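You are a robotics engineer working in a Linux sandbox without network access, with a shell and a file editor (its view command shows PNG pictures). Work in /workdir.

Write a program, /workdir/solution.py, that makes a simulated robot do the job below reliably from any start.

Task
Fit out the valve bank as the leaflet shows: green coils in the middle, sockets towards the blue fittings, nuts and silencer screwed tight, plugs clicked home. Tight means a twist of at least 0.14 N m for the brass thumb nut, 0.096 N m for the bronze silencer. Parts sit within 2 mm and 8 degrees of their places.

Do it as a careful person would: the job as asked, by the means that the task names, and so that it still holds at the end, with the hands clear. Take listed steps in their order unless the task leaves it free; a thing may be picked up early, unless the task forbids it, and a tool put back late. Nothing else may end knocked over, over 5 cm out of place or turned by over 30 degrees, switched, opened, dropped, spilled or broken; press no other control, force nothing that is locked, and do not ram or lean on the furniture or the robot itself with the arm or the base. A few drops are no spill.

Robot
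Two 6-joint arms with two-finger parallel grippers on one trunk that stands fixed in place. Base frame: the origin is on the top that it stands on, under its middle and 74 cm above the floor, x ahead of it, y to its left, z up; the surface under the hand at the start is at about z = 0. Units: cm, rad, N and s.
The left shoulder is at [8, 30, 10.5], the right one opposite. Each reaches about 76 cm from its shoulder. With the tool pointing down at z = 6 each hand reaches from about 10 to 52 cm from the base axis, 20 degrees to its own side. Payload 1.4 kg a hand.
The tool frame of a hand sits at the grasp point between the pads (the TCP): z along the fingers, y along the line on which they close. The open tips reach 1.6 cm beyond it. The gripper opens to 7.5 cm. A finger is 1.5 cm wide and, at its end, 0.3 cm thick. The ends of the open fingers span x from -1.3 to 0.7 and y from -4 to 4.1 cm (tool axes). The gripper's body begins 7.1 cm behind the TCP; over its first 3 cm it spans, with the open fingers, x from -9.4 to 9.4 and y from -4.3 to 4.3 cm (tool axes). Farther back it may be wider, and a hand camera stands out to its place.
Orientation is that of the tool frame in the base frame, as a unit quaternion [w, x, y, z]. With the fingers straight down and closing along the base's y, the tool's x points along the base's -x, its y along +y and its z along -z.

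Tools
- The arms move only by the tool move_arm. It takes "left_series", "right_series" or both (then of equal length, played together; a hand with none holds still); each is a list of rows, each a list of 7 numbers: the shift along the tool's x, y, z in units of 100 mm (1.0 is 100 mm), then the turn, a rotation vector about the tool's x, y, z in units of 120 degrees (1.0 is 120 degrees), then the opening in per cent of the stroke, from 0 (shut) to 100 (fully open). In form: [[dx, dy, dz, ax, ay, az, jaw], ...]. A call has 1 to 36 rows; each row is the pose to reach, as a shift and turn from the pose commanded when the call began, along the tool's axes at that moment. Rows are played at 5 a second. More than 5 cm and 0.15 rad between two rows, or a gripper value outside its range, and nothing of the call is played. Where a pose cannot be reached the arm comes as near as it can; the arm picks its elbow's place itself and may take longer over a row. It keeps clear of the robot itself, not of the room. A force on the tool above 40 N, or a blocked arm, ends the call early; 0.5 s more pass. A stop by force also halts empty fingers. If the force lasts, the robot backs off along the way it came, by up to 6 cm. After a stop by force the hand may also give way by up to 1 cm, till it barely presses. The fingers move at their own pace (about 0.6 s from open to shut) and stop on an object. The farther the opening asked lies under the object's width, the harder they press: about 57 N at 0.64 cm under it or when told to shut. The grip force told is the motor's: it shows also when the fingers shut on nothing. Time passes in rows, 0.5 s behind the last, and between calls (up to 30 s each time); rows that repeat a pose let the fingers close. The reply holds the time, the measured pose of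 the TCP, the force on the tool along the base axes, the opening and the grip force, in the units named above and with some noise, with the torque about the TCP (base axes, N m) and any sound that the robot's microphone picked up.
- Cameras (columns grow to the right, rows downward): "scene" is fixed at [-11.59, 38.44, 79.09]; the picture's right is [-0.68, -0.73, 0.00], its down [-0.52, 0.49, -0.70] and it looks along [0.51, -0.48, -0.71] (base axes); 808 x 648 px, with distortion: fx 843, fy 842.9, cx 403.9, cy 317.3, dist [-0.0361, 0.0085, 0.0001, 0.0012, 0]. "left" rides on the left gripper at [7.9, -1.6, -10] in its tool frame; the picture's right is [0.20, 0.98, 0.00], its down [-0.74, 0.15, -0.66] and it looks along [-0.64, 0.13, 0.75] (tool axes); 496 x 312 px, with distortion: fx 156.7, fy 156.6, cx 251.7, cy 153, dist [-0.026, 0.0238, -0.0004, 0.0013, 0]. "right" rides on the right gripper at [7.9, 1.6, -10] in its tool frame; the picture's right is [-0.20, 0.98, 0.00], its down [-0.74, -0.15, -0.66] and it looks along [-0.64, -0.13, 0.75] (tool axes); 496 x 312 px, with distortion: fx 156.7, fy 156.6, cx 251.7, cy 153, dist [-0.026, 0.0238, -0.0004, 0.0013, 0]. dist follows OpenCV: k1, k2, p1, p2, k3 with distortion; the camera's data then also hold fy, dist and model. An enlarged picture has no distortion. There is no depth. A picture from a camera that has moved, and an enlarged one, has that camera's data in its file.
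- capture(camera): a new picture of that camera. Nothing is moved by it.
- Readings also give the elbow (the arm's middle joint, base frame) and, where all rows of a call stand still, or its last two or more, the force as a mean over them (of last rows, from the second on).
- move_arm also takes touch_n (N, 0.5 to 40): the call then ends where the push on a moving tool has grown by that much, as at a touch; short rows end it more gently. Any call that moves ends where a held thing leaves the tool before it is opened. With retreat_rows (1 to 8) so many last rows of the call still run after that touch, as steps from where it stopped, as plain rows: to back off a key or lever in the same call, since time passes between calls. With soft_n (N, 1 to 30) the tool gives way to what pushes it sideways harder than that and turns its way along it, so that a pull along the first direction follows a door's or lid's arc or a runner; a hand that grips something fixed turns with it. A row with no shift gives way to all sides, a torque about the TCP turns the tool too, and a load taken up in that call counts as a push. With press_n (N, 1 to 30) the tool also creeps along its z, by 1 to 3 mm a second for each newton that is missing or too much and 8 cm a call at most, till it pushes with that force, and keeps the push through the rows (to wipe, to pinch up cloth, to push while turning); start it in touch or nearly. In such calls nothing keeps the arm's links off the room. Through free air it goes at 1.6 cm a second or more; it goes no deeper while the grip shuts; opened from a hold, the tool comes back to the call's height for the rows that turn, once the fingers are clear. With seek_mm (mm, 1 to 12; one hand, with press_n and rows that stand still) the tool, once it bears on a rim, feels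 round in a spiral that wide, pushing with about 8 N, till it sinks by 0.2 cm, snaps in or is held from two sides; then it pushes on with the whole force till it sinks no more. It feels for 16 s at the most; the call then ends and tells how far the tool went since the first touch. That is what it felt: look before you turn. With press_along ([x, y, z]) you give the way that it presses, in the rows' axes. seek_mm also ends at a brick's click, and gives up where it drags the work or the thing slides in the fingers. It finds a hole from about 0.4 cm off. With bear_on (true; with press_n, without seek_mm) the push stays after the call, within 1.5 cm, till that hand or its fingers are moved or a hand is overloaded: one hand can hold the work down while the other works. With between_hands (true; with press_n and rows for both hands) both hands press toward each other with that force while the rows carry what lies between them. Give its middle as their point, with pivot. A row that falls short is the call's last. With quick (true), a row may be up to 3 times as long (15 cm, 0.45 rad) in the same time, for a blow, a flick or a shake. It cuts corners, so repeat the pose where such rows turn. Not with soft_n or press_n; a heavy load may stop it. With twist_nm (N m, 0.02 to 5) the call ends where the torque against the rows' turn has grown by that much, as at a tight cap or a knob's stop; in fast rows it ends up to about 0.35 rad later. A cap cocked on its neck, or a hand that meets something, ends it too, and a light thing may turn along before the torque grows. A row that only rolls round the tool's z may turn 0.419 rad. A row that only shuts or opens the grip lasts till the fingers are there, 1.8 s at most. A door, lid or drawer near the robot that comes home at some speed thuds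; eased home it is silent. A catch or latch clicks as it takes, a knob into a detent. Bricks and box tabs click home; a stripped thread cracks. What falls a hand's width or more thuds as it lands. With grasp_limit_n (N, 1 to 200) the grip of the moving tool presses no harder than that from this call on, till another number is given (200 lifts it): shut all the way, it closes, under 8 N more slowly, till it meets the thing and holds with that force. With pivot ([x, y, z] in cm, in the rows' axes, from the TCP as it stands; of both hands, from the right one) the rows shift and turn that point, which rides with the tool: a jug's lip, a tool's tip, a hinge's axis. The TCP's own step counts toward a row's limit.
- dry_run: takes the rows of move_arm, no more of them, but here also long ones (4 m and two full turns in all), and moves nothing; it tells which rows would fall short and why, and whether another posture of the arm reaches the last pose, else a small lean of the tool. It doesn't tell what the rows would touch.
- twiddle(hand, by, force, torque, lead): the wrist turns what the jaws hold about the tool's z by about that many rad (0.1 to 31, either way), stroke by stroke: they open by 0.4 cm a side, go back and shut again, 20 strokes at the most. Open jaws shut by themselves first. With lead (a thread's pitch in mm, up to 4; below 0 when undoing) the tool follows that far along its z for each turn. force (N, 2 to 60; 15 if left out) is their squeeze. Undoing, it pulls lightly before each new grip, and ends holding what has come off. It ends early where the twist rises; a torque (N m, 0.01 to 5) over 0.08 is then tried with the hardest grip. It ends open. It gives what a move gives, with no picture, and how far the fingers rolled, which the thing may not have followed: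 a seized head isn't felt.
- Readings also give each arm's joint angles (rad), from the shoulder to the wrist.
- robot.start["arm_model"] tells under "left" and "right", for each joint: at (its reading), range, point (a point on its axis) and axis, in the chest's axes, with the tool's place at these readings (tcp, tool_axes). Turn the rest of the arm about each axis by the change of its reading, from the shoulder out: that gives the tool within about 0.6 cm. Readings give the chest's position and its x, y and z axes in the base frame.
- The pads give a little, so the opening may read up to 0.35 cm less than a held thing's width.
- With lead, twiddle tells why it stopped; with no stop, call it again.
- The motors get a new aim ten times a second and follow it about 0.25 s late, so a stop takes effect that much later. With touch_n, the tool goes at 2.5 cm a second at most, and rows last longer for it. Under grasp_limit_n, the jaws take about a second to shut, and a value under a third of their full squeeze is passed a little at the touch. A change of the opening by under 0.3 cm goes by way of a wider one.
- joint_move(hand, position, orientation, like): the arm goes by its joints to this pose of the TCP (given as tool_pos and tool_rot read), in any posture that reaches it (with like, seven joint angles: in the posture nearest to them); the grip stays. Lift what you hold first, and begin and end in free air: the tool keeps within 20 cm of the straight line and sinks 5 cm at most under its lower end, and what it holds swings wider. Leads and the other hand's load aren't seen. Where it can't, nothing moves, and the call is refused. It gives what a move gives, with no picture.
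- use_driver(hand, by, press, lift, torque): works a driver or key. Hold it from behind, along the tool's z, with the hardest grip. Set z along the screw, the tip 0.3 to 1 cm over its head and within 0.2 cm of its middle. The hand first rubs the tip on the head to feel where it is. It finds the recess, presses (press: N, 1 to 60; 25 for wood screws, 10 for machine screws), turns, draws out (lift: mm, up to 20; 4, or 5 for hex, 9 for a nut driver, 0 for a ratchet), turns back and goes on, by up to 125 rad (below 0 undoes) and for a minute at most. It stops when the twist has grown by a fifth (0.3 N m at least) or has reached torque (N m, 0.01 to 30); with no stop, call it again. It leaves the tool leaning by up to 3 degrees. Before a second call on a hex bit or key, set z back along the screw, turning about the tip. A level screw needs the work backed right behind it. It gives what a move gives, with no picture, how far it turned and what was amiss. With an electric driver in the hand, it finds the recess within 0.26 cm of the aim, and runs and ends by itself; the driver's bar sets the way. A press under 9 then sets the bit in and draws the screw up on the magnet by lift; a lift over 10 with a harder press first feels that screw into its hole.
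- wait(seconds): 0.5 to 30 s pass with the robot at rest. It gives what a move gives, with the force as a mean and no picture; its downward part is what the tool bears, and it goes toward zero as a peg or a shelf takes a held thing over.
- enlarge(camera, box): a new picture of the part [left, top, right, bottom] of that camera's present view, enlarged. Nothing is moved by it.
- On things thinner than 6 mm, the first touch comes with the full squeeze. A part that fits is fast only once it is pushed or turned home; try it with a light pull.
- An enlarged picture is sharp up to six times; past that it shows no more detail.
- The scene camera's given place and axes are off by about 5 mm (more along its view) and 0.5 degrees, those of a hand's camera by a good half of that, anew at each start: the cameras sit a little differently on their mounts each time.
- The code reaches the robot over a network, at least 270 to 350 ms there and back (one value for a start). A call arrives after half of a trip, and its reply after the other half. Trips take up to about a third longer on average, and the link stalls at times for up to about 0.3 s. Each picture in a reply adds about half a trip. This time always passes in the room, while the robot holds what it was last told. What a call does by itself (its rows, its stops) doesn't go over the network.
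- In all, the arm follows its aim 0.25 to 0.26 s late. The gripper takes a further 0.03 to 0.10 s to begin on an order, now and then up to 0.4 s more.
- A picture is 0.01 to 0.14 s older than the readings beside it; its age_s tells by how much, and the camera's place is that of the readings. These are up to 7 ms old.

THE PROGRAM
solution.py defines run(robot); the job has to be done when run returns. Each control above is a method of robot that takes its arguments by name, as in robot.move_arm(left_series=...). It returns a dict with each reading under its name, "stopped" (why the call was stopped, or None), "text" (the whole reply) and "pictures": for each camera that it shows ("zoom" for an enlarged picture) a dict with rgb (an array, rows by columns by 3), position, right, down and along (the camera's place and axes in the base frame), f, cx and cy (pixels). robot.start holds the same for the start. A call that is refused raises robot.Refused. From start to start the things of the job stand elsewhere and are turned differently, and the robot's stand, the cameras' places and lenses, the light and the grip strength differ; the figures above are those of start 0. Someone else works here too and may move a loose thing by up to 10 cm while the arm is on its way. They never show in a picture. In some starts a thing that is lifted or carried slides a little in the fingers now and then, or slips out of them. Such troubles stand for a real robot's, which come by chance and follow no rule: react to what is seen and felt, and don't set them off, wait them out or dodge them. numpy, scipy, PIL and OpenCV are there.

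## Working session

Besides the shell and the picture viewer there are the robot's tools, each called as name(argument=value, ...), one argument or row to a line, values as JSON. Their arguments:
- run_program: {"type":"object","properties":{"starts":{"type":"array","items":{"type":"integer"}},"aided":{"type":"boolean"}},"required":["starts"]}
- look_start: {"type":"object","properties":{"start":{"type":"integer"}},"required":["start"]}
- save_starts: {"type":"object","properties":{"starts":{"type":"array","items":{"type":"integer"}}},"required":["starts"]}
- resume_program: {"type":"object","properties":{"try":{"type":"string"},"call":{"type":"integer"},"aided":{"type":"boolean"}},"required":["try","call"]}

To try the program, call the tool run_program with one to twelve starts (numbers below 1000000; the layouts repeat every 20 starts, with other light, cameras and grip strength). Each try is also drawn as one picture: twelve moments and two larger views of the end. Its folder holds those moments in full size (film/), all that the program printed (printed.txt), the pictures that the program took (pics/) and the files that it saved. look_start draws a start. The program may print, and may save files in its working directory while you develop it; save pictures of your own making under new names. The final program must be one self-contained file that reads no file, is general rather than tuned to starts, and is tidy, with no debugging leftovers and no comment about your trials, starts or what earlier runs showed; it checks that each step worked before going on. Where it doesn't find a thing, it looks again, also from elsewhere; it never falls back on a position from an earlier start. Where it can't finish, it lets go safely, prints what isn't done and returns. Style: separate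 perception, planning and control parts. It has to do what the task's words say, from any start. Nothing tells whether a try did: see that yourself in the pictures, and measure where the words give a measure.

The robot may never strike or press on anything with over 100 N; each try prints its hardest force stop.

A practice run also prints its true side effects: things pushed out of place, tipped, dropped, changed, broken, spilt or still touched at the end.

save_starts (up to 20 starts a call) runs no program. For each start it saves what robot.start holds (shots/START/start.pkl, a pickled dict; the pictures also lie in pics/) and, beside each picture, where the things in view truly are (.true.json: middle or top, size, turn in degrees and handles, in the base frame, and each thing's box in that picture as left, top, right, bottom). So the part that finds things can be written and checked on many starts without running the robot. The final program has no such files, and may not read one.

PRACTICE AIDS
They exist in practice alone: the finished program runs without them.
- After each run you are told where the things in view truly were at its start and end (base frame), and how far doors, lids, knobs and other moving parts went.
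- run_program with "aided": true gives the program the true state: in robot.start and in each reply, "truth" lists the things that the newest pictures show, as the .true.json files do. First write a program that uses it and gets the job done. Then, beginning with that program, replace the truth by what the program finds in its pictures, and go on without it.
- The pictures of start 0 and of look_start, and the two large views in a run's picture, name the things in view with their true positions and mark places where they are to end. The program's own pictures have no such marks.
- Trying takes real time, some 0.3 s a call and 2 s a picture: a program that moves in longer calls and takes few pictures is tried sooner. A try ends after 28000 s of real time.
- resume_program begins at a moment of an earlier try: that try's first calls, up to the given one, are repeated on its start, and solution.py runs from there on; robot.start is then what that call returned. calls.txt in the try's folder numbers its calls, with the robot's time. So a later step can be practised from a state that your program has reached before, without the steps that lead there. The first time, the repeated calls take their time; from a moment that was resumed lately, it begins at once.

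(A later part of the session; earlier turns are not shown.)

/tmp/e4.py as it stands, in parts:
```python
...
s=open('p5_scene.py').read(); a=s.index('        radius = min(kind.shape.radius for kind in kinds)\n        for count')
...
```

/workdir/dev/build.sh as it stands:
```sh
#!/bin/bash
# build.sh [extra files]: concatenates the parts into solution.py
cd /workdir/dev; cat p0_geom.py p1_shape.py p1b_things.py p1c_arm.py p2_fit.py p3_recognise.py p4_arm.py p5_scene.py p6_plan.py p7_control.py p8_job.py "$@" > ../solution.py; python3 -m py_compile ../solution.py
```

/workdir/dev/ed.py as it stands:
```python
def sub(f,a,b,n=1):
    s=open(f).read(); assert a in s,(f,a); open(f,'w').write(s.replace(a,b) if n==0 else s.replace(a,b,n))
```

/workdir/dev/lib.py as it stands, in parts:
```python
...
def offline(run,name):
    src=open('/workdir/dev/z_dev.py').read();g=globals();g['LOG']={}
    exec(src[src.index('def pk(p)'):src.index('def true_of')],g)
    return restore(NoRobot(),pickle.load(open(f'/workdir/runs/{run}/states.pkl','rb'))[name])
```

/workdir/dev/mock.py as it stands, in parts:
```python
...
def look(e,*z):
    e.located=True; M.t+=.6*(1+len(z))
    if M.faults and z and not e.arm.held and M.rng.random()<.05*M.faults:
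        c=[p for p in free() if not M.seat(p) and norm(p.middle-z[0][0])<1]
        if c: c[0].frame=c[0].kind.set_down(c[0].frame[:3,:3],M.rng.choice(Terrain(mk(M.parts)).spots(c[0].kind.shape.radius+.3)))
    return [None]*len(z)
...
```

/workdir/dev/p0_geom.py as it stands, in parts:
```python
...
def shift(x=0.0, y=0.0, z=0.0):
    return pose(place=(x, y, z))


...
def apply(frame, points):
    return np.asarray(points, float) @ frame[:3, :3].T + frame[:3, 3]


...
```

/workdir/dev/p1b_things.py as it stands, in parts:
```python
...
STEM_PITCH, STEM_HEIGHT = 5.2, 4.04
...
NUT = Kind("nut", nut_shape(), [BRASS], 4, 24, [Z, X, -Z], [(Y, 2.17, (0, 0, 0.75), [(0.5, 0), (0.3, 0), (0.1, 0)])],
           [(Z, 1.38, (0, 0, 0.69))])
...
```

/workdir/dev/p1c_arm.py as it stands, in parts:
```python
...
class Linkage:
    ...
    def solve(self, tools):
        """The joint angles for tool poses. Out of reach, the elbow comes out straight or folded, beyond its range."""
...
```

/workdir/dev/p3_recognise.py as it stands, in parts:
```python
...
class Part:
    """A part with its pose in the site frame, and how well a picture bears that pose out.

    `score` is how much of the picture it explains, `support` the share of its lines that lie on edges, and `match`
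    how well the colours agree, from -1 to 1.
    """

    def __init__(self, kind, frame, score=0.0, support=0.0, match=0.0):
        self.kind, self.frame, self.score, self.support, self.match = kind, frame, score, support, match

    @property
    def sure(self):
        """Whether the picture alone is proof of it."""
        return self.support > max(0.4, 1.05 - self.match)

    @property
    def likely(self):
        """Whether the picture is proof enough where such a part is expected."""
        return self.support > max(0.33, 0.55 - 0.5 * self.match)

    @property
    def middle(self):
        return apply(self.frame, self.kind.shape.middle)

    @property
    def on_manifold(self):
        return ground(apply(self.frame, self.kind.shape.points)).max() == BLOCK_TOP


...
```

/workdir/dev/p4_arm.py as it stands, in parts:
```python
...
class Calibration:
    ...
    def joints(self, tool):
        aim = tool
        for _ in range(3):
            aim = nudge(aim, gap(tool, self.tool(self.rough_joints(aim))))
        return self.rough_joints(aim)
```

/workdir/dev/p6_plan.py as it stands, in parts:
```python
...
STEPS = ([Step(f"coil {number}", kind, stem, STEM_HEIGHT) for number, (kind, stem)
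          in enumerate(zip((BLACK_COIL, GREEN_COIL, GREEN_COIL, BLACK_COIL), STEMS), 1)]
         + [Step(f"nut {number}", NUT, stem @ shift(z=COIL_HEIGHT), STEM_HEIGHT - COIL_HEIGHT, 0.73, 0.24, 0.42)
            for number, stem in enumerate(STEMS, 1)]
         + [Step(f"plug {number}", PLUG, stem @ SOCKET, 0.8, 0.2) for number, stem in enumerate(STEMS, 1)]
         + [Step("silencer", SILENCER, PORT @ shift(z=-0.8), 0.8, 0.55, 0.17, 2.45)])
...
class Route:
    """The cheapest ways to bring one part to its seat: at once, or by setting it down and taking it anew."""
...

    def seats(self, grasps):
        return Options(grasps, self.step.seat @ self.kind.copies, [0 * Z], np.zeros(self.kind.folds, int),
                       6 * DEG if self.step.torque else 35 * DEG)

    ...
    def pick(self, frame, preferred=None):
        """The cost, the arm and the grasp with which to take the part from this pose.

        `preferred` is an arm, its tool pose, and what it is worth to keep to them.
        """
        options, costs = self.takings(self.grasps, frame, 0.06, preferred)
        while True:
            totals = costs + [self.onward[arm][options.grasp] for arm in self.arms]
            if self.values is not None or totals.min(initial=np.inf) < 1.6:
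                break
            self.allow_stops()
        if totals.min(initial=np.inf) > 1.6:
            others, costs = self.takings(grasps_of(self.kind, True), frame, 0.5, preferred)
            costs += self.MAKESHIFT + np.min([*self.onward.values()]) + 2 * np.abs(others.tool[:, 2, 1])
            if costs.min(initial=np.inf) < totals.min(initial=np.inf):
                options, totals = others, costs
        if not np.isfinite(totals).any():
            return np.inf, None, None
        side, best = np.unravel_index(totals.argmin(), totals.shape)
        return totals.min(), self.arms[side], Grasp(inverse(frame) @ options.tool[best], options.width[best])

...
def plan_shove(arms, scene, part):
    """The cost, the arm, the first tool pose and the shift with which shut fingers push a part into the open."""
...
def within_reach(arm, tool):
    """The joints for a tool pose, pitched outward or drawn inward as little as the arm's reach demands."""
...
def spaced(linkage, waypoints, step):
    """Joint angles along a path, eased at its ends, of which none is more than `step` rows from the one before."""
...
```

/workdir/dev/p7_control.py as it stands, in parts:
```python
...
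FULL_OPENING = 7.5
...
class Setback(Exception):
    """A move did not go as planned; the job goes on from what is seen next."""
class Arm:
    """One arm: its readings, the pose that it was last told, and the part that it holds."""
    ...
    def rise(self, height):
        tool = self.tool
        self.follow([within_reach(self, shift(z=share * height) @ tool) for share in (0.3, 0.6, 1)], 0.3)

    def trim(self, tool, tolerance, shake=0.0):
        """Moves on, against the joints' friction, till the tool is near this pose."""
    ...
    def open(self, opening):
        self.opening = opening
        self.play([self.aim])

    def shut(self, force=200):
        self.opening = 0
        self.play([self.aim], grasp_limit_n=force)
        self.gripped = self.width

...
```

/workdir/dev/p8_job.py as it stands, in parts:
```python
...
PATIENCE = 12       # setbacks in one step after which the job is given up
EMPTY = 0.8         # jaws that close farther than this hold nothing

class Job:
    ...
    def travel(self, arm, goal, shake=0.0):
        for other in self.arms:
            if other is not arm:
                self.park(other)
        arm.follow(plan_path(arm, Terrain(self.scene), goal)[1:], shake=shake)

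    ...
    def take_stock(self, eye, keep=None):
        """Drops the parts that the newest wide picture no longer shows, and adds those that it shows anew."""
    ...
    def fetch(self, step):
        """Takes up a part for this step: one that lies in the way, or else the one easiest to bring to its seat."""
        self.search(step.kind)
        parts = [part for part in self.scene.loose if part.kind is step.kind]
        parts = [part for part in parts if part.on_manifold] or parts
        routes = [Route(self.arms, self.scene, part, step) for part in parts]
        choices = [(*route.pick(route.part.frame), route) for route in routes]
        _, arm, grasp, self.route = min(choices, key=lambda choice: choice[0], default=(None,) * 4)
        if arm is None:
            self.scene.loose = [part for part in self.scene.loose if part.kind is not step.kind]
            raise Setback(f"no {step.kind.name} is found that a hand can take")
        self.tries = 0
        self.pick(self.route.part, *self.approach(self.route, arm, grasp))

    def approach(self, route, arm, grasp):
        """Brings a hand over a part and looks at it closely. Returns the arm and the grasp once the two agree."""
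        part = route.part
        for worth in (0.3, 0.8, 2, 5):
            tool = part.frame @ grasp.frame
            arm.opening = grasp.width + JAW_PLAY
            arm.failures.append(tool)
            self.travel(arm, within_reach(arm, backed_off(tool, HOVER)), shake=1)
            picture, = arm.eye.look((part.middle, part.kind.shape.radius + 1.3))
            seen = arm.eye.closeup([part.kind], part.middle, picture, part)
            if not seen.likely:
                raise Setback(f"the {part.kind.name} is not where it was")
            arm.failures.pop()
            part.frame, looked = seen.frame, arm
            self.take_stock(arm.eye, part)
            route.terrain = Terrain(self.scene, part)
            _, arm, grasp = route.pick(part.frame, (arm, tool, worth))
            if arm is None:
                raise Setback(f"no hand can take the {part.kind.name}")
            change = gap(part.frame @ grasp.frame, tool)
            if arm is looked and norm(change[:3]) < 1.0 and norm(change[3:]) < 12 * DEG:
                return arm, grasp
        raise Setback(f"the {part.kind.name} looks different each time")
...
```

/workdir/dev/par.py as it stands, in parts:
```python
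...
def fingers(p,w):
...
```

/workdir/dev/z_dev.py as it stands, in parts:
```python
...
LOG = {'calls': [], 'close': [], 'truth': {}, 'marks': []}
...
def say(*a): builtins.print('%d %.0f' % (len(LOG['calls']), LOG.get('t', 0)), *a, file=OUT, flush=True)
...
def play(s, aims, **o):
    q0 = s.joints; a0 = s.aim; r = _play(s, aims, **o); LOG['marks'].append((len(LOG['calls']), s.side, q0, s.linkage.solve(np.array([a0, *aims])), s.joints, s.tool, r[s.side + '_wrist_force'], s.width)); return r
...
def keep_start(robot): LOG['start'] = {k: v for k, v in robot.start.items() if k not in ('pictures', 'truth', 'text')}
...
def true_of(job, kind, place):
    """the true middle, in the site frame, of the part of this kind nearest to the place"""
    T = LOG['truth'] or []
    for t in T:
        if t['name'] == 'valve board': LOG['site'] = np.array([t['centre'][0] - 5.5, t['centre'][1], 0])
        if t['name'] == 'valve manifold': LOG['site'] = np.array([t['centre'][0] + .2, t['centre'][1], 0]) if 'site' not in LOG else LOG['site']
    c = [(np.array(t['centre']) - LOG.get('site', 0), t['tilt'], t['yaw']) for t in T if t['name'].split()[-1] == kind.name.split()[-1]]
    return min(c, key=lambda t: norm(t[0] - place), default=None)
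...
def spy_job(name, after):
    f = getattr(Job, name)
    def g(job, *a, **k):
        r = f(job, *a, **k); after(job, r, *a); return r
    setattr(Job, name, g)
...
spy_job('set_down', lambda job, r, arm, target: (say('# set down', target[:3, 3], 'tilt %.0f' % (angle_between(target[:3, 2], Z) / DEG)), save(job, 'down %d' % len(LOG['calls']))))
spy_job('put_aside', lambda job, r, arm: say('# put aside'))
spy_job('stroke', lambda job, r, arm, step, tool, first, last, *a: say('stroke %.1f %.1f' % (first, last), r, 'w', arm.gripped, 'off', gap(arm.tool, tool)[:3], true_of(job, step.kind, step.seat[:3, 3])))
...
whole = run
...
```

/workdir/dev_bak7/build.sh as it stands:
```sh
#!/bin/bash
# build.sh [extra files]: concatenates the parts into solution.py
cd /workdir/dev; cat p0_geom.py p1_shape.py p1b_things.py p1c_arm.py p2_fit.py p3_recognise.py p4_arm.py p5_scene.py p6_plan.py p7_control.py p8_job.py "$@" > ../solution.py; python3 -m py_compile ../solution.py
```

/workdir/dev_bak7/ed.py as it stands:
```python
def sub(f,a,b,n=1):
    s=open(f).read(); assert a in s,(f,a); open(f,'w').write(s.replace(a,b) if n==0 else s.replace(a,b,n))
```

```bash
cd /workdir/dev; python3 - <<'E'
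from ed import sub
sub('p8_job.py','''        parts = [part for part in parts if part.on_manifold] or parts
        routes = [Route(self.arms, self.scene, part, step) for part in parts]
        choices = [(*route.pick(route.part.frame), route) for route in routes]
        _, arm, grasp, self.route = min(choices, key=lambda choice: choice[0], default=(None,) * 4)
        if arm is None:
            self.scene.loose = [part for part in self.scene.loose if part.kind is not step.kind]
            raise Setback(f"no {step.kind.name} is found that a hand can take")
        self.tries = 0
        self.pick(self.route.part, *self.approach(self.route, arm, grasp))
''','''        parts = [part for part in parts if part.on_manifold] or parts
        if not parts:
            raise Setback(f"no {step.kind.name} is found")
        routes = [Route(self.arms, self.scene, part, step) for part in parts]
        choices = [(*route.pick(route.part.frame), route) for route in routes]
        cost, arm, grasp, route = min(choices, key=lambda choice: choice[0])
        self.route, self.tries = route, 0
        if cost > route.least_onward + HEMMED_IN * (1 if route.part.on_manifold else 2) and self.shove(route.part):
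            return
        if arm is None:
            raise Setback(f"no hand can take the {step.kind.name}")
        self.pick(route.part, *self.approach(route, arm, grasp))

    def shove(self, part):
        """Pushes a part that is hemmed in into the open with shut fingers. Returns whether there was a way to."""
        cost, arm, tool, way = plan_shove(self.arms, self.scene, part)
        if cost > HEMMED_IN / 2:
            return False
        arm.opening = 0.05
        self.travel(arm, within_reach(arm, shift(z=STEM_HEIGHT) @ tool), shake=1)
        arm.eye.look()
        arm.trim(shift(z=STEM_HEIGHT) @ tool, 0.12, shake=1)
        arm.follow([arm.calibration.joints(shift(z=height) @ tool) for height in (2, 1, 0)], 0.3)
        arm.trim(tool, 0.15)
        arm.follow([arm.calibration.joints(shift(*share * way) @ tool) for share in (0.25, 0.5, 0.75, 1)], 0.1)
        self.scene.loose.remove(part)
        arm.rise(STEM_HEIGHT + 2)
        arm.open(FULL_OPENING)
        arm.eye.look()
        self.take_stock(arm.eye)
        return True
''')
sub('p8_job.py','''EMPTY = 0.8 ''','''HEMMED_IN = 12.0    # the cost of a grasp from which on a part is better pushed free first
EMPTY = 0.8 ''')
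sub('p6_plan.py','''            costs += self.MAKESHIFT + np.min([*self.onward.values()]) + 2 * np.abs(others.tool[:, 2, 1])''','''            costs += self.MAKESHIFT + self.least_onward + 2 * np.abs(others.tool[:, 2, 1])''')
sub('p6_plan.py','''    def seats(self, grasps):
''','''    @property
    def least_onward(self):
        return np.min([*self.onward.values()])

    def seats(self, grasps):
''')
sub('z_dev.py','''spy_job('put_aside',''','''spy_job('shove', lambda job, r, part: say('# shove', r, part.middle))
spy_job('put_aside',''')
E
cat > y_drop.py <<'E'

# ---- development only: lets held parts fall on purpose, to practise the recovery
import random
DROPS = {}
_follow = Arm.follow
def follow(s, waypoints, pace=1.0, shake=0.0):
    rng = LOG['rng']
    if s.held and pace == 1.0 and DROPS.get(s.held.kind.name, 0) > 0 and rng.random() < .65:
        aims = s.linkage.tool(spaced(s.linkage, [s.linkage.solve(s.aim), *waypoints], pace))[:36]
        k = rng.randrange(min(3, len(aims) - 1), len(aims)); DROPS[s.held.kind.name] -= 1
        s.play(aims[:k + 1]); say('!! DROP', s.held.kind.name, k, len(aims), apply(s.tool, s.held.middle))
        s.open(min(s.width + 1.5, 7.5)); s.shut()
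        raise Setback('dropped')
    return _follow(s, waypoints, pace, shake)
Arm.follow = follow
@dev
def run(robot):
    global STEPS
    keep_start(robot); LOG['truth'] = robot.start.get('truth'); true_of(None, NUT, 0)
    LOG['rng'] = random.Random(float(robot.start['left_tool_pos'][0] + robot.start['right_tool_pos'][2]))
    DROPS.update(MODE); STEPS = STEPS[:LAST]
    whole(robot)
MODE, LAST = {'black coil': 3, 'green coil': 3}, 4
E
awk 'length>120' p[0-9]*.py; ./build.sh z_dev.py; (timeout 560 python3 mock.py 2 3 7 & timeout 560 python3 mock.py 2 11 15; wait)
```

```text
coil 4: the black coil is not where it was
nut 1: the nut is not where it was
nut 4: the nut has moved in the fingers
plug 1: the plug is not where it was
plug 3: the plug is not in the hand as it should be
plug 4: the plug is not where it was
plug 4: the plug is not in the hand as it should be
plug 4: the plug is not in the hand as it should be
The valve bank is fitted out.
== 3 t 1386 cpu 115 done 13 downs 5 aside 0 cost>2: ['3.12', '3.33', '3.41'] {}
coil 2: the green coil is not where it was
coil 2: the green coil is not in the hand as it should be
coil 3: the left arm did not get there: left the tool
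nut 1: the nut is not where it was
nut 1: the nut is not where it was
nut 1: the nut is not where it was
nut 2: the nut is not where it was
plug 2: the plug is not in the hand as it should be
The valve bank is fitted out.
== 11 t 1484 cpu 139 done 13 downs 5 aside 0 cost>2: ['3.21', '3.51', '3.57'] {}
coil 1: the black coil is not in the hand as it should be
nut 4: the nut is not where it was
plug 4: the plug is not in the hand as it should be
The valve bank is fitted out.
== 15 t 1234 cpu 96 done 13 downs 5 aside 0 cost>2: ['5.70', '6.00', '6.08'] {(11, 'guard'): 0.22}
nut 1: the thread of the nut has not caught
nut 2: the nut is not in the hand as it should be
nut 4: the nut is not where it was
plug 1: the plug is not where it was
plug 2: the right arm did not get there: left the tool
plug 2: the plug is not where it was
plug 2: the plug is not where it was
plug 3: the right arm did not get there: left the tool
plug 3: the plug is not in the hand as it should be
plug 3: the right arm did not get there: left the tool
plug 3: the right arm did not get there: left the tool
plug 4: the plug is not where it was
The valve bank is fitted out.
== 7 t 1670 cpu 166 done 13 downs 10 aside 1 cost>2: ['3.79', '3.96', '4.26'] {(5, 'hit board'): 0.7, (7, 'guard'): 0.33}
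```

```bash
cd /workdir/dev; python3 - <<'E'
from ed import sub
sub('y_drop.py','''    DROPS.update(MODE); STEPS = STEPS[:LAST]
''','''    MODE, LAST = LOG['rng'].choice(MODES); DROPS.update(MODE); STEPS = STEPS[:LAST]; say('MODE', MODE)
''')
sub('y_drop.py','''MODE, LAST = {'black coil': 3, 'green coil': 3}, 4''','''MODES = [({'black coil': 2, 'green coil': 2}, 4), ({'nut': 3, 'plug': 3, 'silencer': 2}, 13)]''')
E
./build.sh z_dev.py y_drop.py
```

```text
(no output)
```

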